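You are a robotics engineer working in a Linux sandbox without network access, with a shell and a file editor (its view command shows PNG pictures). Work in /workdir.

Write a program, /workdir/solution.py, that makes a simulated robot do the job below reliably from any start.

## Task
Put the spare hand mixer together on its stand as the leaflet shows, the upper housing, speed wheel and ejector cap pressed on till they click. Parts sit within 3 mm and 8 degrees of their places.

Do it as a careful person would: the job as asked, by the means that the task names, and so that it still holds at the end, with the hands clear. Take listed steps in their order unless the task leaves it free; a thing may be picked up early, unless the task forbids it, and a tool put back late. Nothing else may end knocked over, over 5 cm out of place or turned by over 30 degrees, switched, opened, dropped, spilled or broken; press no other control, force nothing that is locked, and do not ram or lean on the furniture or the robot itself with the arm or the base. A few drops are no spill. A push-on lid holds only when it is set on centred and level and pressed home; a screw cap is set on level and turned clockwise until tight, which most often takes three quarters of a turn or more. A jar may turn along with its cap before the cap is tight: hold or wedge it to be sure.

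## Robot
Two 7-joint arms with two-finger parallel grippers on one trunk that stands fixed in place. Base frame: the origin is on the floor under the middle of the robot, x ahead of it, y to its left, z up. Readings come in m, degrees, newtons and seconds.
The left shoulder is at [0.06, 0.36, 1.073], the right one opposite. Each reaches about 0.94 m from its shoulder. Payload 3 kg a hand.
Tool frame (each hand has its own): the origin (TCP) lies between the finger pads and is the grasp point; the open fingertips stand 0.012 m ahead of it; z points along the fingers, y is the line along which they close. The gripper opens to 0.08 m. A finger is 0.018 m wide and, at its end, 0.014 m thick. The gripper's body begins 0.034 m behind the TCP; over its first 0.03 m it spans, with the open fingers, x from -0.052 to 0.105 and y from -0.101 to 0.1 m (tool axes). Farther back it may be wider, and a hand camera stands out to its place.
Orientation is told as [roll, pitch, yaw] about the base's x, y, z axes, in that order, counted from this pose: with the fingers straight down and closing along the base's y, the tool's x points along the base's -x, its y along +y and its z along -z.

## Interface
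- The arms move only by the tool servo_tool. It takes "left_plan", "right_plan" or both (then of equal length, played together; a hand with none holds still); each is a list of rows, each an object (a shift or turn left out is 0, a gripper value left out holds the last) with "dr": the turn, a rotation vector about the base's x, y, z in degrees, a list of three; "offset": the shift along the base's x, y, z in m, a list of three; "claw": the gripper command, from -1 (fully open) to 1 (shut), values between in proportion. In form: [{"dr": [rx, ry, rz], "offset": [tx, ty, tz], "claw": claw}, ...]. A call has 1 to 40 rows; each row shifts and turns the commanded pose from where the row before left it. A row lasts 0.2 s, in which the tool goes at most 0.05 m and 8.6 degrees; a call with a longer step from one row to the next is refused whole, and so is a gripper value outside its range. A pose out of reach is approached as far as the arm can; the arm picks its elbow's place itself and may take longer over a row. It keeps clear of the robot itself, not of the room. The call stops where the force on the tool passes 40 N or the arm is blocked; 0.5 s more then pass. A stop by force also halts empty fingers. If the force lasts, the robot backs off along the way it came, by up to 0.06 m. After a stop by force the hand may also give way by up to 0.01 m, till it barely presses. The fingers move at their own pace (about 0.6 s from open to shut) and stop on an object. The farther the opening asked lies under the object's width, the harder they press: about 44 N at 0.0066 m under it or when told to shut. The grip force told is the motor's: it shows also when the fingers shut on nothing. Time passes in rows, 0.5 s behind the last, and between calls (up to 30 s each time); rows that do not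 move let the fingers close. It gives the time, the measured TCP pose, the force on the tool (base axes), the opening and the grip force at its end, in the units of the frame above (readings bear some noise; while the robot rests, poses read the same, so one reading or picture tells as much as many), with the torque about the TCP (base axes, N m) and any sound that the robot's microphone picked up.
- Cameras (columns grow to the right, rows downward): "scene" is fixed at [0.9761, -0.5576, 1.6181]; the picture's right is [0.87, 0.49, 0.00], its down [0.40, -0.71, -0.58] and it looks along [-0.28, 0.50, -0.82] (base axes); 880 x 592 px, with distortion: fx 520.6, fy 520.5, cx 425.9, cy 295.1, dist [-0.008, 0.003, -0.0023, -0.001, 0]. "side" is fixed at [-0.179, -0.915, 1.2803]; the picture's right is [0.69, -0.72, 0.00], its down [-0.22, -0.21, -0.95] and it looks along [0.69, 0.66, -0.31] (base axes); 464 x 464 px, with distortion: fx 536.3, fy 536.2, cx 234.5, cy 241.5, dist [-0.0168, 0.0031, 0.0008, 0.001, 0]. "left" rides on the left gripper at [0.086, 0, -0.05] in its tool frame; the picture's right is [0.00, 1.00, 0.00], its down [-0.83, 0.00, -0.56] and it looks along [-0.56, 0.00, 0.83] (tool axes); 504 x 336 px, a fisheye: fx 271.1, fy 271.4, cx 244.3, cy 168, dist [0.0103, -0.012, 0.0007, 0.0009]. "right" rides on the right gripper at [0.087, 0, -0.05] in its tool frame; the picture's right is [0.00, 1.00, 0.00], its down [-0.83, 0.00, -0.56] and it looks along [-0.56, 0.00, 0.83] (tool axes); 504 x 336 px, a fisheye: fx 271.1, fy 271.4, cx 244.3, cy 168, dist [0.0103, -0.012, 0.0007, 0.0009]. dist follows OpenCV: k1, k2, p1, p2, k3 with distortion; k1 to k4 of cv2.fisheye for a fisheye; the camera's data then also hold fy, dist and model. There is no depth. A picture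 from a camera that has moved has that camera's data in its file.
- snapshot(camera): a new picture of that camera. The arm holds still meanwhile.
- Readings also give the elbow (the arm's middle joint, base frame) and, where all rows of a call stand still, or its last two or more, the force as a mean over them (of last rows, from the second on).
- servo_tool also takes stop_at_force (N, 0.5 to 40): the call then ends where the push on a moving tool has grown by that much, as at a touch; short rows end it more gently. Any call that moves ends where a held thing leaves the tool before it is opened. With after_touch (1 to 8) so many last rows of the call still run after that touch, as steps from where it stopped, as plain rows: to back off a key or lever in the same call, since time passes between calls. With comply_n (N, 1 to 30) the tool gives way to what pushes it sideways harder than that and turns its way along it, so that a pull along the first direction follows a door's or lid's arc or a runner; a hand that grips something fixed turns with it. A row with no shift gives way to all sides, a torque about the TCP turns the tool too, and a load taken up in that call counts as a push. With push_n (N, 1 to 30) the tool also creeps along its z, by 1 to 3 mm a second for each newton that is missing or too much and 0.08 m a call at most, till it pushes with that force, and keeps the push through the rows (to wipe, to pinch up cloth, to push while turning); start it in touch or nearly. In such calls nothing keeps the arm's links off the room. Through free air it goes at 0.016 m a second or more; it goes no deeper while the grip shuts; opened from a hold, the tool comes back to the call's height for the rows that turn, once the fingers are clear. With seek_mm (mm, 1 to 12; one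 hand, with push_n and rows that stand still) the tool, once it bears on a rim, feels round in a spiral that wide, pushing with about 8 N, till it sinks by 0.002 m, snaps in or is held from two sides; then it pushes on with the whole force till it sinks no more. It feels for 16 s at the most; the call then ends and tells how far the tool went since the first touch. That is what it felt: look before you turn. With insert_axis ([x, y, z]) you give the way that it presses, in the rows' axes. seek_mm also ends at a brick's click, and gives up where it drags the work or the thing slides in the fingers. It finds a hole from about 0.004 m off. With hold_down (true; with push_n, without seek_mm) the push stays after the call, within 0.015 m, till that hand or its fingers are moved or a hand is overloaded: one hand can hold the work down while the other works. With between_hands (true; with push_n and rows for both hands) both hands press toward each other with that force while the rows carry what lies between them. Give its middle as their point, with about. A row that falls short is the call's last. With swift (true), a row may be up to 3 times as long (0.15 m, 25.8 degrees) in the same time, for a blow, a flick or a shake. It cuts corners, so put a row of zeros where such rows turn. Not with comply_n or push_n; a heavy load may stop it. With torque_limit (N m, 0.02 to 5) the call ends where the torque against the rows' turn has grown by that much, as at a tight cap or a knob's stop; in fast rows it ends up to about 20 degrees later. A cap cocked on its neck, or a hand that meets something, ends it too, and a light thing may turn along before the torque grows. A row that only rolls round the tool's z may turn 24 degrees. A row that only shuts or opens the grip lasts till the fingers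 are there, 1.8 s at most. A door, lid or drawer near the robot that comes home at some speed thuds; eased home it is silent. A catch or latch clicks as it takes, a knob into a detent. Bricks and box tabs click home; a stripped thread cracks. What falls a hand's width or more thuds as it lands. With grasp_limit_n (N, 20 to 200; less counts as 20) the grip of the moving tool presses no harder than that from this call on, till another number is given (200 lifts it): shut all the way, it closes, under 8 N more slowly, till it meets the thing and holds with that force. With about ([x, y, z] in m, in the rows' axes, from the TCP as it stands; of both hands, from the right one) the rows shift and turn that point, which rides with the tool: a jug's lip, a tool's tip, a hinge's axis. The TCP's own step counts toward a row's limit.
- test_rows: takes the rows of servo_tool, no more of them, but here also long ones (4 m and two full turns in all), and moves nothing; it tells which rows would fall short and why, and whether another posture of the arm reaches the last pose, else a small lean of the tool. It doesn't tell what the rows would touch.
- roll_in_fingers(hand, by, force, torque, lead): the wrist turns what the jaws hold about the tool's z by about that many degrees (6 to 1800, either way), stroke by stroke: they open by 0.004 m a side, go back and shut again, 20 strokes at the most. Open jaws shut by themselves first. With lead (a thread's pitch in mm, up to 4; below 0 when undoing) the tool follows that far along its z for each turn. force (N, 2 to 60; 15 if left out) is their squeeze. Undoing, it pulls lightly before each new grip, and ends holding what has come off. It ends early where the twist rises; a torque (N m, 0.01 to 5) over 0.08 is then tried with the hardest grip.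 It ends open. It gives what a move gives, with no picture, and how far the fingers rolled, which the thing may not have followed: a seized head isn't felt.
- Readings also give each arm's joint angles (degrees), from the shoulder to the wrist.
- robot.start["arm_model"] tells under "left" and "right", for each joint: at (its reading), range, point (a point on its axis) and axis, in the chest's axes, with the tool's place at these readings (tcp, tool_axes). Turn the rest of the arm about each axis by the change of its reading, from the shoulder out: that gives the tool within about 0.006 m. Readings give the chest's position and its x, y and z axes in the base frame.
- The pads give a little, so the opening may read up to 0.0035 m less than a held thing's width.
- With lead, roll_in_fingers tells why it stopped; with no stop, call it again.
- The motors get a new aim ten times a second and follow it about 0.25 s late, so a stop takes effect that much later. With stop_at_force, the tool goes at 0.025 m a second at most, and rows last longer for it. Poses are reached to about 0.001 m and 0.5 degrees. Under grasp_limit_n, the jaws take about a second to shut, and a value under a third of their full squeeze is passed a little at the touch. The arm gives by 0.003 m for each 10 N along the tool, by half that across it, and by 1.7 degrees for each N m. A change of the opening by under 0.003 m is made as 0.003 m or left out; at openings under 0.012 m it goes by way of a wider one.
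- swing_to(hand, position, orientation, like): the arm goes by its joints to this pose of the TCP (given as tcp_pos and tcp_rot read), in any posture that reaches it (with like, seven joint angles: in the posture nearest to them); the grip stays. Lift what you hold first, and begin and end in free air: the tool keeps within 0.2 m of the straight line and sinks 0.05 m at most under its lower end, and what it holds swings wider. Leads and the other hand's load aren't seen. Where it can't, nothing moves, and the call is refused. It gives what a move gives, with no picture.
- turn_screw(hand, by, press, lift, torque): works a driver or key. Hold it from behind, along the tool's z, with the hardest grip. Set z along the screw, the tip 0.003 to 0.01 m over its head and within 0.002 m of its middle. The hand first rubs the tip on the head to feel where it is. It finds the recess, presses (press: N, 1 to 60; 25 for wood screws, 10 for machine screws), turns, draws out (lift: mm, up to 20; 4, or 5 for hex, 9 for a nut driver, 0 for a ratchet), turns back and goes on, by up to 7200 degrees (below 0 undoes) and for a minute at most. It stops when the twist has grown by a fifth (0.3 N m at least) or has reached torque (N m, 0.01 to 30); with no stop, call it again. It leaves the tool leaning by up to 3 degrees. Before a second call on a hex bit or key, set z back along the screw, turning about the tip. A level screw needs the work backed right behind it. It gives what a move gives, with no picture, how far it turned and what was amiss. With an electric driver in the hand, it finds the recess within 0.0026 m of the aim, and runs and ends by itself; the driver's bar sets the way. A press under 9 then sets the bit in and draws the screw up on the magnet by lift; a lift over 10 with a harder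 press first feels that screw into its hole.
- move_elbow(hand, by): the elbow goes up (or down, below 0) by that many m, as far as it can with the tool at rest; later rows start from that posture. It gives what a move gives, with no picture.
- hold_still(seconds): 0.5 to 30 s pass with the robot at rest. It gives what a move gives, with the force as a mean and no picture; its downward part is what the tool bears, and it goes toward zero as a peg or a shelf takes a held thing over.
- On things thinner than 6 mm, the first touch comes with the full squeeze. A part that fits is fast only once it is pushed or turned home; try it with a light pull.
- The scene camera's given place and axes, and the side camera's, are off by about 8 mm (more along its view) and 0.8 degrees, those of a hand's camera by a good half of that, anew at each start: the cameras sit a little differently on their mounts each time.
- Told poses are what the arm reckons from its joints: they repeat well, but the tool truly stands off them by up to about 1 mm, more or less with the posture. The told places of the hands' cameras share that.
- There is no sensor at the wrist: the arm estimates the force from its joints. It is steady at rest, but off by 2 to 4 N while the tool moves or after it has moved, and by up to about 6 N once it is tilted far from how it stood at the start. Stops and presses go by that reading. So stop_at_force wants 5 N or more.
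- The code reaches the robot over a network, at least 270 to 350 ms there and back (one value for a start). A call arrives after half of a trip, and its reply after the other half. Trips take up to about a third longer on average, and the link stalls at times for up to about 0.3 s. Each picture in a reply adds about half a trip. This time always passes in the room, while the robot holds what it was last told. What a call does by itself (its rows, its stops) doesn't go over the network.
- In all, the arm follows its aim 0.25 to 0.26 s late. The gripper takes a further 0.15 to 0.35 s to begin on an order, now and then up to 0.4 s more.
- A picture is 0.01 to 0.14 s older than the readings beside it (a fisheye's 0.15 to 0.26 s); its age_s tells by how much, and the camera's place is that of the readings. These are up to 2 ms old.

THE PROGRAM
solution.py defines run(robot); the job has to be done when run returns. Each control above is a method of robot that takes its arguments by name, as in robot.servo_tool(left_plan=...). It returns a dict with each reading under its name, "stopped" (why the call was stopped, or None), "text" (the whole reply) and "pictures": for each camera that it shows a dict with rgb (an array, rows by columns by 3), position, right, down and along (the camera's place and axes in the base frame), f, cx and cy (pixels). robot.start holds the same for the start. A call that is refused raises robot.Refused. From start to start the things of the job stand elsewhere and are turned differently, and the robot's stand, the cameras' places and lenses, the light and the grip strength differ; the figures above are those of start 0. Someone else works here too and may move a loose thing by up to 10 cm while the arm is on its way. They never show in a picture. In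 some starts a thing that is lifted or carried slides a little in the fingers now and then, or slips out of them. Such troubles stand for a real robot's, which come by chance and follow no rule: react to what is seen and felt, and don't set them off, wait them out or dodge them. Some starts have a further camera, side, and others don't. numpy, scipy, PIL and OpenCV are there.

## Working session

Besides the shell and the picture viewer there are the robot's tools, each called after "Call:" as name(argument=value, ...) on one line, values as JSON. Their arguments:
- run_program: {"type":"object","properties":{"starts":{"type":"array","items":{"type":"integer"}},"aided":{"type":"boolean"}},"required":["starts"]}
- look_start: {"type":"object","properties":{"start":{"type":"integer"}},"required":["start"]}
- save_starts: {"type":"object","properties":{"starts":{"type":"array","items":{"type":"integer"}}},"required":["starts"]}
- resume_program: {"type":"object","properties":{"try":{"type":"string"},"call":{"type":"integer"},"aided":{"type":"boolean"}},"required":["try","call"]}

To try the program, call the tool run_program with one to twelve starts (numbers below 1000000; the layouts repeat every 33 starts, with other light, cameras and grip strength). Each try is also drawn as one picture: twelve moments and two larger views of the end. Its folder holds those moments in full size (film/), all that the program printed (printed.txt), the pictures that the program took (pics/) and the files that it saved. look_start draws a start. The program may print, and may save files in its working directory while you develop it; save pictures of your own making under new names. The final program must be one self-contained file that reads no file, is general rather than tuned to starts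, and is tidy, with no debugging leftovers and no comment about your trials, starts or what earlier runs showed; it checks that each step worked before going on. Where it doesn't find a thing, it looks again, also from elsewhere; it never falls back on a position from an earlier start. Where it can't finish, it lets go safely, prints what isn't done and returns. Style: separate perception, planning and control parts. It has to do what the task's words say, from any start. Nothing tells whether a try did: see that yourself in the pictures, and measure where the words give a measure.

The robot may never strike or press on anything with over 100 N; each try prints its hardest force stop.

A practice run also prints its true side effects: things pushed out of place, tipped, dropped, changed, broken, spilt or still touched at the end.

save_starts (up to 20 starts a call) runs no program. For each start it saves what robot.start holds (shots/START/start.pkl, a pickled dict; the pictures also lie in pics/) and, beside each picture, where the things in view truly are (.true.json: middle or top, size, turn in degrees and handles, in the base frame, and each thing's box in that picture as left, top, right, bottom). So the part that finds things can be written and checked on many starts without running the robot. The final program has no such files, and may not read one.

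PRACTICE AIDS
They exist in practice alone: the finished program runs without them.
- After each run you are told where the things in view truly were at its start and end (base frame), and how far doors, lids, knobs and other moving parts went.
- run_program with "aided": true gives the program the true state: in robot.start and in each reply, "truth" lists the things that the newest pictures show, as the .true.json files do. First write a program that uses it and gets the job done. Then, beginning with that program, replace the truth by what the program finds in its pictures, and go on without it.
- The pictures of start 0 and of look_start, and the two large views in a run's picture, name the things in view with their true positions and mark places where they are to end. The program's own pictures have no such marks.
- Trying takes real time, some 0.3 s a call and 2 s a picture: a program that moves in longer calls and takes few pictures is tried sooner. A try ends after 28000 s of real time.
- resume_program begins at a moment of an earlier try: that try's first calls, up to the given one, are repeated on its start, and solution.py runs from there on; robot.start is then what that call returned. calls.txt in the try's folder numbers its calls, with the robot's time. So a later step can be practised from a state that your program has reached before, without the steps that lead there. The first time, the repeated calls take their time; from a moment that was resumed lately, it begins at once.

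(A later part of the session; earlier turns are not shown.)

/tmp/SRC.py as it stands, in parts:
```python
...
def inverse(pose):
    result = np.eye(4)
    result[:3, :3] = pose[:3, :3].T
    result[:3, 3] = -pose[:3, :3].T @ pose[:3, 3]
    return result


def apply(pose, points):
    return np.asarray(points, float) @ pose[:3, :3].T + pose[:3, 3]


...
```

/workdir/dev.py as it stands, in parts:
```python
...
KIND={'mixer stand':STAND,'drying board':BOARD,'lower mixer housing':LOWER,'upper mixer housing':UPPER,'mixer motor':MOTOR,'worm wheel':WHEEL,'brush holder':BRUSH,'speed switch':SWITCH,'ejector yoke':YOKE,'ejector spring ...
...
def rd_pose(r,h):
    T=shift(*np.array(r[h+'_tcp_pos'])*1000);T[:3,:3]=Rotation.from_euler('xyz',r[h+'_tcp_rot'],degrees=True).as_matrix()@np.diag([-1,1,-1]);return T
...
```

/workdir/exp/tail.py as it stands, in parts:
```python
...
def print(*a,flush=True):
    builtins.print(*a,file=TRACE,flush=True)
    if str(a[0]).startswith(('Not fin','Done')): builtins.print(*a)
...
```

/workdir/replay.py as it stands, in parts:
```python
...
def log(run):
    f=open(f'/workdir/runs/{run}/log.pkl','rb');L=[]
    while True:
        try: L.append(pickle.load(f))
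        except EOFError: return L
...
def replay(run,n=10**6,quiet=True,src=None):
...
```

```bash
cd /workdir; cat dev.py replay.py t4.py; ls runs states; ls
```

```text
"""development helpers"""
import glob,types,sys,pickle,json,cv2,time,numpy as np
from tools_v import *
np.set_printoptions(suppress=True,precision=2,linewidth=200)
def source(): return ''.join(open(f).read() for f in sorted(glob.glob('/workdir/src/*.py')))
open('/tmp/SRC.py','w').write(source())
exec(compile(source(),'/tmp/SRC.py','exec'),globals())
KIND={'mixer stand':STAND,'drying board':BOARD,'lower mixer housing':LOWER,'upper mixer housing':UPPER,'mixer motor':MOTOR,'worm wheel':WHEEL,'brush holder':BRUSH,'speed switch':SWITCH,'ejector yoke':YOKE,'ejector spring':SPRING,'ejector cap':CAP,'speed wheel':DIAL,'spare beater':BEATER,'leaflet':LEAFLET}
def tpose(t): return shift(t['centre'][0]*1000,t['centre'][1]*1000,t['foot_top_z'][0]*1000)@turn(z=t['yaw'])@shift(3*(t['name']=='mixer motor'))
def tb(t): b=Body(KIND[t['name']],tpose(t));b.tilt=t.get('tilt',0);return b
def tbs(T): return [tb(t) for t in T or [] if t['name'] in KIND]
def rd_pose(r,h):
    T=shift(*np.array(r[h+'_tcp_pos'])*1000);T[:3,:3]=Rotation.from_euler('xyz',r[h+'_tcp_rot'],degrees=True).as_matrix()@np.diag([-1,1,-1]);return T
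def rd_tools(r): return {h:rd_pose(r,h) for h in('left','right')}
def start_view(s,h):
    S=load(s) if isinstance(s,int) else s;p=S['pictures'][h]
    if h in('scene','side'): return View(p,Camera(p),rd_tools(S))
    v=View(p,Camera(p,h,rd_pose(S,h)),rd_tools(S),80);find_mount(v);v.tints;return v
def run_views(run,s):
    C={h:start_view(s,h).camera for h in('left','right','scene')};V=[]
    for p in pics(run):
        h=p['cam'];v=View(p,C[h],rd_tools(p['read']),p['read'].get(h+'_gripper_width',0)*1000);v.truth=tbs(p['truth']);v.tag=p.get('tag');V.append(v)
    return V
def overlay(v,bodies,k=3,others=(),pad=12,flip=True):
    im=up(bright(v.smooth,0.8),k).copy();allp=[]
    for b in bodies:
        e=Edges(v,b,list(others)+list(bodies)).match(2);allp.append(e.pixels)
        for p,f,t in zip(e.pixels,e.found,e.trust):
            c=(0,255,0) if abs(f)<0.7 and t>.3 else (255,0,0) if t>.3 else (0,0,255)
            cv2.circle(im,tuple(np.round(((p+.5)*k-.5)*4).astype(int)),3 if k<2.5 else 4,c,-1,cv2.LINE_AA,2)
    a=np.concatenate(allp) if allp else []
    if len(a) and pad is not None:
        lo=np.maximum(a.min(0)-pad,0)*k;hi=(a.max(0)+pad)*k
        im=im[int(lo[1]):int(hi[1]),int(lo[0]):int(hi[0])]
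    return np.ascontiguousarray(im[::-1,::-1]) if flip and v.camera.carrier else im
def mosaic(ims,name,W=1600):
    rows=[[]];w=0
    for i in ims:
        if i.shape[1]>W: i=cv2.resize(i,None,fx=W/i.shape[1]-1e-3,fy=W/i.shape[1]-1e-3,interpolation=cv2.INTER_AREA)
        if w+i.shape[1]>W: rows.append([]);w=0
        rows[-1].append(i);w+=i.shape[1]
    out=[]
    for r in rows:
        if not r: continue
        h=max(i.shape[0] for i in r);a=np.zeros((h,W,3),np.uint8);x=0
        for i in r: a[:i.shape[0],x:x+i.shape[1]]=i;x+=i.shape[1]
        out.append(a)
    save(name,np.vstack(out))
def perr(b,T):
    c=[t for t in T if t.kind is b.kind]
    if not c: return np.full(3,np.nan)
    t=min(c,key=lambda t:distance(t.pose,b.pose));d=difference(b.pose,t.pose);return np.r_[d[:2],wrap(heading(b.pose)-heading(t.pose),b.kind.period) if b.kind.period else 0]
def restore(job,st):
    K={k.name:k for k in globals().values() if isinstance(k,Kind)}
    B=[Body(K[n],p) for n,p,c,h in st['bodies']]
    for b,(n,p,c,h) in zip(B,st['bodies']): b.carrier=B[c] if isinstance(c,int) else c;b.height=h
    job.bench.bodies=B;job.bench.level=st['level'];job.done=[B[i] for i in st['done']]
    for a,d in zip(job.arms,st['arms']):
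        a.camera.told,a.camera.pose,a.camera.table_tint=d['told'],d['pose'],d['tint'];a.load=None if d['load'] is None else B[d['load']];a.grasp=d['grasp'] and Grasp(*d['grasp']);a.as_taken=d['as_taken']
def state_job(name):
    import replay
    st=pickle.load(open(f'/workdir/states/{name}.pkl','rb'));run,n=name.rsplit('_',1);L=replay.log(run)
    job=Job(types.SimpleNamespace(start=st['start']));restore(job,st)
    job.link.reading=[r for _,_,r in L[:int(n)+1] if 'left_tcp_pos' in r][-1];job.L=L
    return job
def log_view(job,n):
    name,k,r=job.L[n];h=k['camera'];rd=[r for _,_,r in job.L[:n+1] if 'left_tcp_pos' in r][-1]
    arm=job.left if h=='left' else job.right
    v=View(r['pictures'][h],arm.camera,rd_tools(rd),1000*rd[h+'_gripper_width']);v.truth=r.get('truth');return v
"""replay a logged run offline with its own solution.py; returns (namespace, job) at call n"""
import pickle,sys,io,contextlib,os,numpy as np
class Stop(BaseException): pass
def log(run):
    f=open(f'/workdir/runs/{run}/log.pkl','rb');L=[]
    while True:
        try: L.append(pickle.load(f))
        except EOFError: return L
class Fake:
    class Refused(Exception): pass
    def __init__(s,L,n): s.L=L;s.start=L[0][2];s.i=0;s.n=n
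    def __getattr__(s,name):
        def call(**k):
            if s.i>=min(s.n,len(s.L)-1): raise Stop
            s.i+=1;assert s.L[s.i][0]==name,(s.i,name,s.L[s.i][0]);return s.L[s.i][2]
        return call
def replay(run,n=10**6,quiet=True,src=None):
    ns={'__name__':'sol'};src=src or f'/workdir/runs/{run}/solution.py';exec(compile(open(src).read(),src,'exec'),ns)
    jobs=[];init=ns['Job'].__init__
    def hook(s,*a): jobs.append(s);init(s,*a)
    ns['Job'].__init__=hook;cwd=os.getcwd();os.chdir('/tmp')
    ns['open']=lambda name,mode='r':open('/dev/null' if 'w' in mode else name,mode)
    try:
        with contextlib.redirect_stdout(io.StringIO() if quiet else sys.stdout): ns['run'](Fake(log(run),n))
    except Stop: pass
    except Exception as e: print('replay ended by',repr(e))
    os.chdir(cwd);return ns,jobs[0]
def export(ns,job):
    B=job.bench.bodies;B=[b for b in B if b.kind.name!='hand']
    st=dict(level=job.bench.level,reading=dict(job.link.reading),start={k:v for k,v in job.link.robot.start.items()},
      bodies=[(b.kind.name,b.pose,B.index(b.carrier) if b.carrier in B else b.carrier,b.height) for b in B],done=[B.index(b) for b in job.done],
      arms=[dict(told=a.camera.told,pose=a.camera.pose,tint=a.camera.table_tint,load=B.index(a.load) if a.load else None,grasp=tuple(a.grasp) if a.grasp else None,as_taken=a.as_taken) for a in job.arms])
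    return st
if __name__=='__main__':
    run,n=sys.argv[1],int(sys.argv[2]);ns,job=replay(run,n);os.makedirs('/workdir/states',exist_ok=True)
    pickle.dump(export(ns,job),open(f'/workdir/states/{run}_{n}.pkl','wb'));print('saved',len(job.done),[a.load and a.load.kind.name for a in job.arms])
from dev import *
ims=[]
for name,ns,kind,c in (('016_start3_119',(120,122,124,126,128),BRUSH,(689,-261)),('016_start10_287',(288,290,292),BEATER,(810,143)),('016_start25_287',(288,290,292),BEATER,(700,57))):
    job=state_job(name);B=job.bench;V=[log_view(job,n) for n in ns];t=time.time()
    sp=B.traces(V,kind,np.array(c),150);print(np.array(sp[:4]),round(time.time()-t,1));t=time.time()
    b=B.retrieve(V,kind,sp[0]);print(B.dbg2,B.dbg[:6],round(time.time()-t,1),b and (b.centre(),lean(b.pose)),[(t['centre'],t['tilt']) for t in V[0].truth if KIND.get(t['name']) is kind])
    for v in V[-2:]: ims.append(overlay(v,[b],k=2 if kind is BEATER else 3,others=B.bodies,pad=14) if b else np.ascontiguousarray(v.smooth.astype(np.uint8)[::-1,::-1]))
mosaic(ims,'t2',1500)
runs:
003_start4
004_start0
005_start4
006_start15
007_start22
008_start0
009_start0
010_start0
011_start0
012_start1
012_start11
012_start13
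012_start17
012_start2
012_start20
012_start25
012_start28
012_start29
012_start3
012_start5
012_start8
013_start0
014_start0
014_start25
014_start5
015_start0
016_start1
016_start10
016_start2
016_start25
016_start3
016_start5
016_start7
016_start9
017_start0
018_start0
019_start0

states:
014_start0_217.pkl
014_start0_228.pkl
016_start1.seats
016_start10.seats
016_start10_287.pkl
016_start2.seats
016_start25.seats
016_start25_221.pkl
016_start25_287.pkl
016_start3.seats
016_start3_119.pkl
016_start5.seats
016_start7.seats
016_start9.seats
016_start9_226.pkl
__pycache__
cap.py
dev.py
exp
kin.py
m9.pkl
mk
mount15l.pkl
mount15r.pkl
mounts.pkl
old
p1.py
pics
q1.py
r1.py
r2.py
replay.py
runs
shots
solution.py
src
start0
states
t1.py
t2.py
t3.py
t4.py
tools_v.py
view
xlib.py
```

View /workdir/start0/pics/000_scene.png

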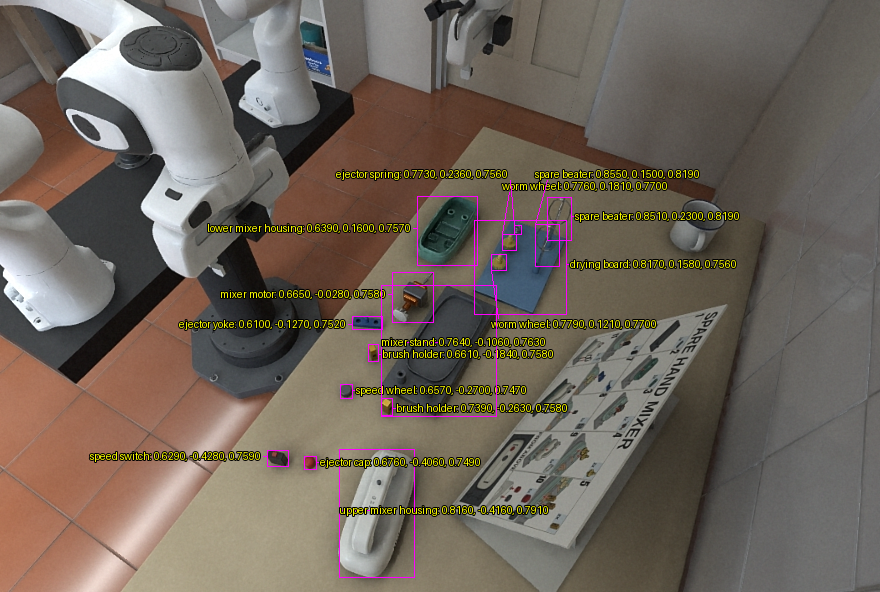

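```bash
cd /workdir; cat tools_v.py; cut -c1-170 runs/016_start1/trace.txt 2>/dev/null | head -150 || true; ls runs/016_start1
```

```text
import cv2,numpy as np,pickle,json
def load(s): return pickle.load(open(f'/workdir/shots/{s}/start.pkl','rb'))
def save(name,rgb): cv2.imwrite(f'/workdir/view/{name}.png',np.ascontiguousarray(rgb[...,::-1]))
def up(a,k): return cv2.resize(a,None,fx=k,fy=k,interpolation=cv2.INTER_CUBIC)
import glob
def truth(s):
    out=[]
    for f in glob.glob(f'/workdir/shots/{s}/pics/*.true.json'):
        for t in json.load(open(f))['things']:
            if not any(o['name']==t['name'] and o['centre']==t['centre'] for o in out): out.append(t)
    return out
def bright(a,g=1.0):
    a=a.astype(float); a=a/np.percentile(a,99.5); return (np.clip(a,0,1)**g*255).astype(np.uint8)
def sheet(P,name,k=2,crop=None,cols=3,flip=True,g=0.8):
    ims=[]
    for p in P:
        a=p['rgb']
        if crop: w,h=crop; a=a[168-h:168+h,244-w:244+w]
        if flip: a=a[::-1,::-1]
        a=up(bright(a,g),k); cv2.putText(a,str(p.get('i',''))+' '+p.get('tag',''),(5,20),0,0.6,(255,255,0),2); ims.append(a)
    while len(ims)%cols: ims.append(ims[0]*0)
    save(name,np.vstack([np.hstack(ims[i:i+cols]) for i in range(0,len(ims),cols)]))
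def pics(run):
    P=pickle.load(open(glob.glob(f'/workdir/runs/{run}*/pics.pkl')[0],'rb'))
    for i,p in enumerate(P): p['i']=i
    return P
calls.txt
film
film.png
log.pkl
pics
printed.txt
solution.py
```

```bash
cd /workdir; grep -E "^\[[0-9]+\] (==|down|seated|pressed|  in hand|  loose)|STOP|heard" runs/016_start1/printed.txt | cut -c1-150 | head -120
```

```text
[11] == lower housing 31.90
[21]   loose [0.51] [-1.   0.1  0.6  0.4 -0.5 -0.8] err[-0.2  0.2 -0.8] yaw-0 lean1/1
[21]   in hand [0.5] [-1.   0.1  0.5  0.4 -0.5 -0.8] err[-0.2  0.2 -0.8] yaw-0 lean1/1
[23] down (0, 0) -0.05 planned 0.00 [ 0.3  1.  -0.   0.2 -0.1  0.1] [-0.8, -0.4, 3.3]
[27] seated 0.57 [-0.9  0.5 -0.2  0.2 -0.  -0.1] err[-0.1 -0.  -0.3] yaw-0 lean0/0
[27] == motor 98.50
[36]   loose [0.61] [-0.9 -0.   0.8 -0.3 -0.6  0.3] err[-0.2  0.7 -0.5] yaw-0 lean1/1
[36]   in hand [0.61] [-0.8  0.1  0.8 -0.1 -0.5  0.3] err[-0.2  0.6 -0.4] yaw-0 lean1/1
[38] down (0, 0) 3.87 planned 7.00 [ 0.4  0.4  3.9  0.3 -0.   0.1] [0.7, 0.8, -1.2]
[42] seated 0.64 [ 0.2 -0.  -0.7  0.6  0.5 -0.4] err[ 0.2 -0.3 -0.9] yaw-0 lean1/0
[42] == worm wheel 129.80
[54]   loose [0.61] [ 0.8 -0.  -1.4 -0.3  0.6  0.2] err[-0.3  0.7  0.1] yaw0 lean1/0
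[54]   in hand [0.54] [-0.5 -0.1 -0.4 -0.1 -0.2  0.1] err[ 1.6  1.2 -0.1] yaw0 lean0/0
[56] down (0, 0) 0.31 planned 3.00 [ 0.7 -0.6  0.3 -0.  -0.3 -0.1] [-2.8, 2.8, 4.9]
[60] seated 0.70 [ 1.1 -0.5  0.5 -0.1 -0.1  0.3] err[1.5 0.8 0.3] yaw0 lean0/0
[60] == worm wheel 175.80
[69]   loose [0.63] [ 0.9 -0.  -1.  -0.1  1.9  0.1] err[0.4 0.5 0.2] yaw0 lean2/1
[69]   in hand [0.58] [ 0.1 -0.  -0.5 -0.  -0.1  0. ] err[ 1.7  0.4 -0.2] yaw0 lean0/1
[71] down (0, 0) 0.24 planned 0.00 [ 0.3 -0.7  0.2 -0.1 -0.3 -0.3] [-1.1, 0.4, 4.2]
[75] seated 0.52 [ 0.2 -0.8  0.2 -0.5 -0.3  0.1] err[ 1.2 -0.2  0. ] yaw0 lean1/0
[75] == brush holder 207.40
[85]   loose [0.82] [ 0.2  0.1 -0.1  0.4 -2.3  0.1] err[-0.  -0.4 -0. ] yaw-0 lean2/1
[85]   in hand [0.76] [-1.2 -0.  -0.1  0.   0.   0. ] err[ 0.   0.2 -0.1] yaw-0 lean0/1
[87] down (0, 0) 4.01 planned 7.00 [0.6 0.6 4.  0.2 0.2 0.1] [0.0, 0.1, 1.6]
[91] seated 0.76 [ 0.7 -0.2 -0.3  0.2  0.3  0.1] err[ 0.2 -0.4 -0.4] yaw1 lean0/0
[91] == brush holder 249.60
[100]   loose [0.83] [-5.2  0.6  1.8  0.9  2.9 -0. ] err[-0.4  3.3 -1.8] yaw0 lean3/0
[100]   in hand [0.73] [-1.6  0.2 -0.2  0.  -0.   0. ] err[-0.2  0.8  0.2] yaw0 lean0/0
[102] down (0, 0) 3.89 planned 7.00 [ 0.5  0.9  3.9  0.1  0.3 -0.1] [0.1, 0.5, 1.2]
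[106] seated 0.74 [ 0.  -0.2 -0.2  0.   0.1  0. ] err[ 0.6 -0.6 -0.3] yaw-0 lean0/0
[106] == speed switch 281.10
[117]   loose [0.52] [ 0.8  0.  -1.9  0.1 -0.6 -0.1] err[ 0.4 -0.5  1.5] yaw1 lean1/1
[117]   in hand [0.49] [-1.2  0.1 -0.1  0.1  0.  -0.1] err[ 0.4  1.3 -0.3] yaw1 lean0/1
[119] down (0, 0) 6.68 planned 7.00 [-0.3  1.1  6.7 -0.1  0.1  0.3] [-0.2, -0.7, 1.9]
[123] seated 0.67 [ 0.7  0.3 -0.7  0.1 -0.6 -0. ] err[-0.2 -0.7 -0.3] yaw-0 lean1/0
[123] == ejector yoke 316.10
[133]   loose [0.8] [-1.1 -0.   0.4 -0.1 -0.8 -0.1] err[ 1.2 -0.4 -0.2] yaw0 lean1/0
[133]   in hand [0.8] [-1.  -0.   0.3 -0.  -0.4 -0. ] err[ 1.  -0.4 -0.2] yaw0 lean0/0
[136] down (0, 0) 0.05 planned 0.00 [ 1.  -0.2  0.1 -0.1 -0.1 -0.2] [-1.5, -0.4, 5.3]
[140] seated 0.79 [ 0.4  1.2 -0.1  0.6  0.7 -0. ] err[ 1.4 -0.6 -0.2] yaw0 lean1/0
[140] == ejector spring 351.00
[151]   loose [0.56] [-0.4 -0.  -0.4  0.  -1.3 -0. ] err[ 2.2 -1.2 -0.2] yaw0 lean1/0
[151]   in hand [0.56] [-0.8 -0.  -0.1  0.   0.   0. ] err[ 2.5 -1.3 -0.4] yaw0 lean0/0
[153] down (0, 0) 0.46 planned 0.00 [ 0.4  0.1  0.5  0.2 -0.  -0.1] [-1.8, 1.9, 5.0]
[157] seated 0.61 [-0.8  0.4 -0.4 -0.3 -0.7 -0. ] err[ 1.4 -0.3 -1.1] yaw0 lean1/0
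[157] == upper housing 396.00
[170]   loose [0.75] [-1.   0.  -0.6 -0.8  0.5  0.1] err[0.4 0.4 0.2] yaw-0 lean1/1
[170]   in hand [0.75] [-1.   0.  -0.6 -0.8  0.5  0.1] err[0.4 0.4 0.2] yaw-0 lean1/1
[172] down (0, 0) 2.43 planned 0.00 [0.3 0.4 2.4 0.  0.2 0. ] [-1.1, -0.1, 1.4]
    [173] heard: snap
[174] pressed True [ 0.3  1.   0.8  0.   0.3 -0. ] [-11.8, -3.3, 27.2]
[177] seated 0.77 [-0.1  0.1  0.9  0.1  0.2  0.1] err[-0.1 -1.1 -0.3] yaw0 lean0/0
[177] == ejector cap 455.50
[186]   loose [0.83] [-0.6  0.  -0.2 -0.   0.9  0. ] err[ 1.3 -0.1 -0.2] yaw0 lean1/0
[186]   in hand [0.82] [-0.5  0.  -0.3  0.   0.2  0. ] err[ 1.3 -0.1 -0.2] yaw0 lean0/0
[188] down (0, 0) 1.52 planned 0.00 [ 0.1  0.2  1.5 -0.3  0.2 -0.2] [-0.6, 0.4, 2.5]
    [189] heard: snap
[190] pressed True [ 0.5  0.7  0.2 -0.  -0.5 -0.2] [-9.1, -3.3, 28.6]
[193] seated 0.84 [-0.2 -0.2  0.5  0.6  0.   0.1] err[ 0.4 -0.2 -0.1] yaw0 lean1/0
[193] == speed wheel 494.80
[203]   loose [0.89] [-0.3 -0.  -0.3 -0.  -0.9 -0. ] err[-0.1  0.7 -0.1] yaw0 lean1/0
[203]   in hand [0.9] [-0.2 -0.  -0.4 -0.   0.1 -0. ] err[0.  0.5 0.1] yaw0 lean0/0
[205] down (0, 0) 6.55 planned 0.00 [-0.1  1.   6.6 -0.1 -0.1  0.2] [-0.1, 0.1, 2.7]
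[209] down (-1.5, 0) 8.57 planned 0.00 [ 0.4 -0.2  8.6 -0.1 -0.1 -0.3] [-0.1, 1.2, 1.6]
[214] down (1.5, 0) 1.97 planned 0.00 [ 0.3  0.3  2.  -0.1 -0.3 -0.2] [0.8, 0.3, 2.5]
    [215] heard: snap
[216] pressed True [ 0.3  1.9 -0.2 -0.1 -0.8 -0.3] [-7.3, -4.0, 28.1]
[219] seated 0.86 [-0.2 -0.3 -0.1 -0.1  0.1 -0.4] err[-0.4  0.  -0.8] yaw0 lean0/0
[219] == beater 549.70
[231]   in hand [0.69] [ 0.8  0.2 -2.  -0.4 -1.  -0.5] err[0.3 0.6 0.3] yaw-1 lean1/2
[243]   loose [0.5] [ 0.4 -0.1  0.6  0.   0.7 -0. ] err[-0.2 -0.1 -0.5] yaw-1 lean1/2
[243]   in hand [0.5] [ 0.5 -0.1  0.1  0.   0.1 -0.1] err[-0.2 -0.4 -0.3] yaw-1 lean0/2
[245] down (0, 0) 23.54 planned 0.00 [-0.1 -1.  23.5  0.1  0.1 -0. ] [-0.3, 2.1, 0.6]
[248] down (-1.5, 0) 22.45 planned 0.00 [ 0.1 -0.2 22.4 -0.2 -0.2  0.1] [-1.3, 1.1, 0.1]
[251] down (1.5, 0) 24.55 planned 0.00 [ 0.2 -1.1 24.5 -0.3 -0.2  0.1] [0.1, -0.3, 1.5]
[254] down (0, 1.5) 0.05 planned 0.00 [ 0.8 -0.7  0.  -0.4  0.2  0.1] [0.0, 0.5, 0.2]
[258] seated 0.42 [ 0.9  4.1 -0.9  0.6 -0.3 -1.4] err[ 0.9  0.2 -1.2] yaw-5 lean1/3
[258] == beater 653.30
[268]   in hand [0.66] [ 1.   0.1 -1.4  0.1 -1.  -0.1] err[-0.2 -0.8 -0.1] yaw-1 lean1/2
[280]   loose [0.56] [ 1.3  0.   1.  -0.   1.2  0.2] err[ 0.8 -0.8  1.3] yaw0 lean1/2
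[280]   in hand [0.54] [ 1.5  0.   0.   0.  -0.1  0.2] err[ 0.8 -1.3  1.6] yaw0 lean0/2
[283] down (0, 0) 27.40 planned 0.00 [ 0.1  0.5 27.4  0.1  0.   0.2] [1.0, 1.5, 0.7]
[287] down (-1.5, 0) 24.99 planned 0.00 [ 0.4 -1.4 25.   0.   0.  -0.3] [0.1, -0.6, 2.2]
[292] down (1.5, 0) 27.71 planned 0.00 [-0.7  0.6 27.7 -0.3 -0.1 -0.2] [1.0, 1.0, 1.0]
[295] down (0, 1.5) 27.30 planned 0.00 [ 0.2 -0.5 27.3  0.1  0.   0.3] [0.5, 0.9, 1.0]
[298] down (0, -1.5) 27.39 planned 0.00 [ 0.1 -0.2 27.4  0.1  0.   0.2] [0.6, 1.1, 0.9]
[302] down (-3, 0) 1.60 planned 0.00 [ 0.  -0.8  1.6 -0.3 -0.1  0.3] [0.1, 2.4, 0.7]
[306] seated 0.56 [ 0.5  1.  -1.1  0.1  1.5  0.3] err[ 1.5 -0.5 -1.4] yaw0 lean2/2
```

```bash
cd /workdir; for s in 2 3 5 10 25; do echo "--- $s"; tail -n 14 runs/016_start$s/printed.txt | cut -c1-220; done
```

```text
--- 2
[90] at part 0.23 [ 0.  -0.3  0.2 -0.   0.1  0.1]
[91] gripped 13.30 [-0.3  0.   0.2  0.  -0.   0. ]
[92]   taken err[-0.4  0.1 -0. ] yaw-0 lean0/0
[95]   as taken 13.30 err[-0.5 -0.3 -0.5] yaw0 lean0/0
[95]   loose [0.76] [ 0.1 -0.   0.3  0.1 -1.6 -0.1] err[-0.4 -0.1 -0.5] yaw0 lean2/0
[95]   in hand [0.75] [-0.6 -0.1  0.4  0.  -0.3 -0. ] err[-0.4  0.1 -0.7] yaw0 lean0/0
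[95] parent [0.64] err[ 1.5  0.9 -0.2] yaw-0 lean0/0
[97] down (0, 0) 3.49 planned 7.00 [ 0.1  0.3  3.5  0.1 -0.  -0.2] [0.6, -2.4, 1.0]
[101] seated 0.71 [ 0.3  0.3 -0.4 -0.1  0.  -0.1] err[ 0.8  0.1 -0.6] yaw-0 lean0/0
[101] == brush holder 268.20
brush holder: no hand can take the brush holder where it is
brush holder: no hand can take the brush holder where it is
brush holder: no hand can take the brush holder where it is
Not finished: the brush holder could not be put in place.
--- 3
[113] at part 0.10 [ 0.  -0.2  0.1  0.1  0.1  0.2]
[114] gripped 13.00 [-0.3  0.   0.3  0.   0.1  0. ]
[115]   taken err[-0.6  1.6 -0. ] yaw0 lean0/1
    [116] STOP stopped in row 5 (right hand): the held thing left the tool; the commanded pose is now the measured one
brush holder: the brush holder has slipped out of the fingers
   truth [([0.67, -0.268, 0.747], -73.0, 90), ([0.784, -0.123, 0.782], 91.0, 0)] tcp [array([ 429.3,  429.2, 1020.4]), array([ 689.4, -260.8,  802.8])]
[120] search [0.55, 0.48] err[-10.7  -3.9  11. ] yaw-5 lean0/90
[122] not there [0.3, 0.33] err[-10.7  -3.9  11. ] yaw-5 lean0/90
[124] search [0.49, 0.47] err[-10.9  -4.6  11. ] yaw-7 lean0/90
brush holder: the brush holder was not where it had been
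[126] not there [0.28, 0.33] err[-10.9  -4.6  11. ] yaw-7 lean0/90
[128] search [0.5, 0.35] err[-6.3  2.5 11. ] yaw-7 lean0/90
brush holder: the brush holder was not where it had been
Not finished: the brush holder could not be put in place.
--- 5
[168]   in hand [0.17] [0.2 0.  1.1 0.  0.  0. ] err[ 7.4 -3.3 -2.4] yaw-0 lean0/15
    [170] STOP stopped in row 3 (right hand): the force on the tool passed its limit at 43 N (the readings are from after the stop); the commanded pose is now the measured one
upper housing: the right hand met something
[172]   as taken 28.70 err[ 7.2 -3.3 -2.3] yaw-0 lean0/13
[172]   loose [0.17] [0.2 0.  1.1 0.  0.  0. ] err[ 7.2 -3.3 -2.3] yaw-0 lean0/13
[172]   in hand [0.17] [0.2 0.  1.1 0.  0.  0. ] err[ 7.2 -3.3 -2.3] yaw-0 lean0/13
    [174] STOP stopped in row 3 (right hand): the force on the tool passed its limit at 43 N (the readings are from after the stop); the commanded pose is now the measured one
upper housing: the right hand met something
[176]   as taken 28.70 err[ 7.  -3.1 -2. ] yaw-0 lean0/13
[176]   loose [0.19] [0.2 0.  1.1 0.  0.  0. ] err[ 7.  -3.1 -2. ] yaw-0 lean0/13
[176]   in hand [0.19] [0.2 0.  1.1 0.  0.  0. ] err[ 7.  -3.1 -2. ] yaw-0 lean0/13
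    [178] STOP stopped in row 3 (right hand): the force on the tool passed its limit at 43 N (the readings are from after the stop); the commanded pose is now the measured one
upper housing: the right hand met something
Not finished: the upper housing could not be put in place.
--- 10
[275] seated 0.45 [ 1.2 -2.2 -1.7 -0.5  0.4 -0.9] err[-1.   0.  -1.9] yaw-5 lean1/2
[275] == beater 672.90
[278] pre [0.73] err[ 1.4  0.3 -0.2] yaw3 lean0/2 [-0.4  1.1  0.  -0.1 -0.3  4.3]
[280] at part -0.66 [ 0.3  0.1 -0.6 -0.1 -0.4 -0.1]
[281] gripped 43.70 [-0.1  0.  -0.6  0.   0.4  0. ]
[282]   taken err[ 1.4  0.  -0.2] yaw3 lean0/2
    [284] STOP stopped in row 15 (left hand): the held thing left the tool; the commanded pose is now the measured one
beater: the beater has slipped out of the fingers
   truth [([0.792, -0.21, 0.831], -176.0, 2), ([0.737, 0.083, 0.755], -57.0, 87)] tcp [array([810.4, 143.5, 949.4]), array([ 430. , -429.9, 1019.4])]
[288] search [] None
[290] search [] None
[292] search [0.15] None
   truth [([0.792, -0.21, 0.831], -176.0, 2), ([0.737, 0.083, 0.755], -57.0, 87)] tcp [array([772.6,  99.4, 932.2]), array([ 429.9, -430.1, 1019.4])]
Not finished: the beater is not to be found.
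--- 25
[274] parent [0.53] err[ 1.5 -0.2  0.3] yaw-0 lean0/0
[277] pre [0.54] err[ 0.2 -0.4 -0.2] yaw5 lean1/2 [-3.  -0.2  0.   0.2  0.7  5.7]
[279] at part 0.32 [-0.1  0.6 -0.2  0.1 -0.1  0.3]
[280] gripped 43.60 [-0.5  0.   0.3  0.  -0.1  0. ]
[281]   taken err[ 0.2 -0.4 -0.2] yaw5 lean1/2
    [283] STOP stopped in row 19 (left hand): the held thing left the tool; the commanded pose is now the measured one
    [283] heard: thud
beater: the beater has slipped out of the fingers
   truth [([0.763, 0.143, 0.759], 167.0, 77), ([0.846, 0.199, 0.819], -83.0, 2)] tcp [array([ 700. ,   56.9, 1018.1]), array([ 430.6, -429.7, 1019.7])]
[288] search [] None
[290] search [0.17] None
[292] search [0.17] None
   truth [([0.763, 0.143, 0.759], 167.0, 77), ([0.846, 0.199, 0.819], -83.0, 2)] tcp [array([698.3,  53.9, 940.4]), array([ 430.4, -429.8, 1019.7])]
Not finished: the beater is not to be found.
```

```bash
cd /workdir; export OMP_NUM_THREADS=1 OPENBLAS_NUM_THREADS=1; cat > s1.py <<'E'
# in-hand truth at every look while holding: part centre in the tool frame
from dev import *
import replay
for run in sys.argv[1:]:
    L=replay.log(run);rd=L[0][2];hold={}
    for n,(name,k,r) in enumerate(L):
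        if 'left_tcp_pos' in r: rd=r
        for h in('left','right'):
            if rd[h+'_finger_force']<5:
                if h in hold:
                    q=hold.pop(h)
                    if len(q)>1:
                        d=q[-1][2]-q[0][2]
                        if np.linalg.norm(d)>1.6 or abs(q[-1][3]-q[0][3])>2: print(run,q[0][0],q[-1][0],q[0][1],'move in tool',d.round(1),'tilt',q[0][3],q[-1][3],'down in tool',q[-1][4].round(1))
                continue
            if name=='snapshot' and k['camera']==h:
                T=rd_pose(rd,h);c=[(np.linalg.norm(np.array(t['centre'])*1000-T[:3,3]),i) for i,t in enumerate(r['truth']) if t['name'] in KIND and t['name'] not in('mixer stand','drying board')]
                if not c: continue
                t=r['truth'][min(c)[1]]
                if h in hold:
                    ts=[x for x in r['truth'] if x['name']==hold[h][0][1]]
                    if not ts: continue
                    t=min(ts,key=lambda t:np.linalg.norm(np.array(t['centre'])*1000-T[:3,3]))
                hold.setdefault(h,[]).append((n,t['name'],apply(inverse(T),np.array(t['centre'])*1000),t.get('tilt',0),-T[2,:3]))
E
python s1.py 016_start1 016_start2 016_start3 016_start5 016_start7 016_start9 016_start10 016_start25 014_start0 014_start5 014_start25; grep -h -B6 -A8 "left the tool" runs/016_start{7,9,25,10}/printed.txt | cut -c1-200 | head -60
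```

```text
016_start3 115 117 brush holder move in tool [-0.2 20.8 35. ] tilt 1 90 down in tool [ 0. -0.  1.]
016_start7 176 179 upper mixer housing move in tool [-0.8 -2.7  0.8] tilt 1 1 down in tool [ 0. -0.  1.]
016_start9 174 177 upper mixer housing move in tool [-11.6  24.1  93.1] tilt 1 0 down in tool [-0.1  0.1  1. ]
016_start9 298 301 spare beater move in tool [2.7 1.2 3.3] tilt 2 2 down in tool [0.7 0.  0.7]
016_start25 116 119 speed switch move in tool [-0.1 -0.2  2.9] tilt 0 0 down in tool [-0.  0.  1.]
016_start25 131 134 ejector yoke move in tool [0.3 0.2 2.5] tilt 0 1 down in tool [0.1 0.  1. ]
016_start25 171 173 upper mixer housing move in tool [17.4 -4.  20. ] tilt 4 0 down in tool [0.4 0.2 0.9]
016_start25 186 189 upper mixer housing move in tool [ 0.1 -3.6  0.7] tilt 4 1 down in tool [ 0.4 -0.   0.9]
[164] == upper housing 410.90
[167] parent [0.63] err[ 0.4 -0.1 -0.2] yaw-1 lean0/0
[170] pre [0.79, 0.59] err[-1.8  1.2  0.5] yaw0 lean0/0 [-3.5  2.9  0.   0.1 -0.   0. ]
[172] at part 0.18 [-0.5  0.2  0.1 -0.1 -0.3  0.2]
[173] gripped 26.90 [ 0.4  0.   0.6  0.  -0.2  0. ]
[174]   taken err[ 1.2  3.2 -0.5] yaw1 lean5/1
    [176] STOP stopped in row 3 (right hand): the held thing left the tool; the commanded pose is now the measured one
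upper housing: the upper housing has slipped out of the fingers
   truth [([0.836, -0.424, 0.791], -66.0, 0)] tcp [array([ 430.3,  430.1, 1019.8]), array([ 849.3, -417.6,  921.2])]
[180] search [0.74, 0.58] err[ 0.9 -0.2  0.4] yaw-0 lean0/0
[182] parent [0.65] err[ 0.4 -0.1 -0.1] yaw-0 lean0/0
[185] pre [0.74, 0.57] err[-2.1  1.6  0.4] yaw0 lean0/0 [-3.   1.8  0.   0.   0.1  0.1]
[187] at part -0.17 [ 0.1 -0.1 -0.1 -0.2  0.1  0.2]
[188] gripped 25.80 [-0.1  0.  -0.2 -0.  -0.2 -0. ]
[189]   taken err[-1.1  2.6 -0.6] yaw0 lean0/0
--
[162] == upper housing 404.10
[165] parent [0.54] err[ 0.7 -1.  -0.1] yaw0 lean0/0
[167] pre [0.65, 0.5] err[0.6 1.4 0.5] yaw-1 lean0/0 [-1.4  2.   0.1 -0.  -0.   0.2]
[169] at part 0.47 [-0.4 -0.4  0.3 -0.1 -0.1  0.1]
[170] gripped 26.80 [1.4 0.  4.  0.  0.1 0. ]
[171]   taken err[ 3.6 -1.7 -1.8] yaw-1 lean9/4
    [172] STOP stopped in row 5 (right hand): the held thing left the tool; the commanded pose is now the measured one
upper housing: the upper housing has slipped out of the fingers
   truth [([0.911, -0.409, 0.791], -134.0, 0)] tcp [array([ 430.4,  429.6, 1019.9]), array([ 892.5, -413.5,  851.6])]
[176] search [0.27, 0.25] None
[178] search [0.59, 0.44] err[ 1.1 -0.3  0.6] yaw1 lean0/0
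[180] parent [0.53] err[ 0.7 -0.9 -0.2] yaw0 lean0/0
[182] pre [0.68, 0.48] err[1.  0.9 0.6] yaw0 lean0/0 [-0.2  1.2  0.1 -0.  -0.  -0.3]
[184] at part 0.19 [0.4 1.  0.6 0.2 0.  0.2]
[185] gripped 26.80 [ 2.7  0.   2.3  0.   0.2 -0. ]
--
[272] == beater 651.60
[274] parent [0.53] err[ 1.5 -0.2  0.3] yaw-0 lean0/0
[277] pre [0.54] err[ 0.2 -0.4 -0.2] yaw5 lean1/2 [-3.  -0.2  0.   0.2  0.7  5.7]
[279] at part 0.32 [-0.1  0.6 -0.2  0.1 -0.1  0.3]
[280] gripped 43.60 [-0.5  0.   0.3  0.  -0.1  0. ]
[281]   taken err[ 0.2 -0.4 -0.2] yaw5 lean1/2
    [283] STOP stopped in row 19 (left hand): the held thing left the tool; the commanded pose is now the measured one
    [283] heard: thud
beater: the beater has slipped out of the fingers
   truth [([0.763, 0.143, 0.759], 167.0, 77), ([0.846, 0.199, 0.819], -83.0, 2)] tcp [array([ 700. ,   56.9, 1018.1]), array([ 430.6, -429.7, 1019.7])]
[288] search [] None
[290] search [0.17] None
[292] search [0.17] None
   truth [([0.763, 0.143, 0.759], 167.0, 77), ([0.846, 0.199, 0.819], -83.0, 2)] tcp [array([698.3,  53.9, 940.4]), array([ 430.4, -429.8, 1019.7])]
Not finished: the beater is not to be found.
--
[275] seated 0.45 [ 1.2 -2.2 -1.7 -0.5  0.4 -0.9] err[-1.   0.  -1.9] yaw-5 lean1/2
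[275] == beater 672.90
[278] pre [0.73] err[ 1.4  0.3 -0.2] yaw3 lean0/2 [-0.4  1.1  0.  -0.1 -0.3  4.3]
[280] at part -0.66 [ 0.3  0.1 -0.6 -0.1 -0.4 -0.1]
[281] gripped 43.70 [-0.1  0.  -0.6  0.   0.4  0. ]
[282]   taken err[ 1.4  0.  -0.2] yaw3 lean0/2
    [284] STOP stopped in row 15 (left hand): the held thing left the tool; the commanded pose is now the measured one
beater: the beater has slipped out of the fingers
   truth [([0.792, -0.21, 0.831], -176.0, 2), ([0.737, 0.083, 0.755], -57.0, 87)] tcp [array([810.4, 143.5, 949.4]), array([ 430. , -429.9, 1019.4])]
[288] search [] None
[290] search [] None
[292] search [0.15] None
```

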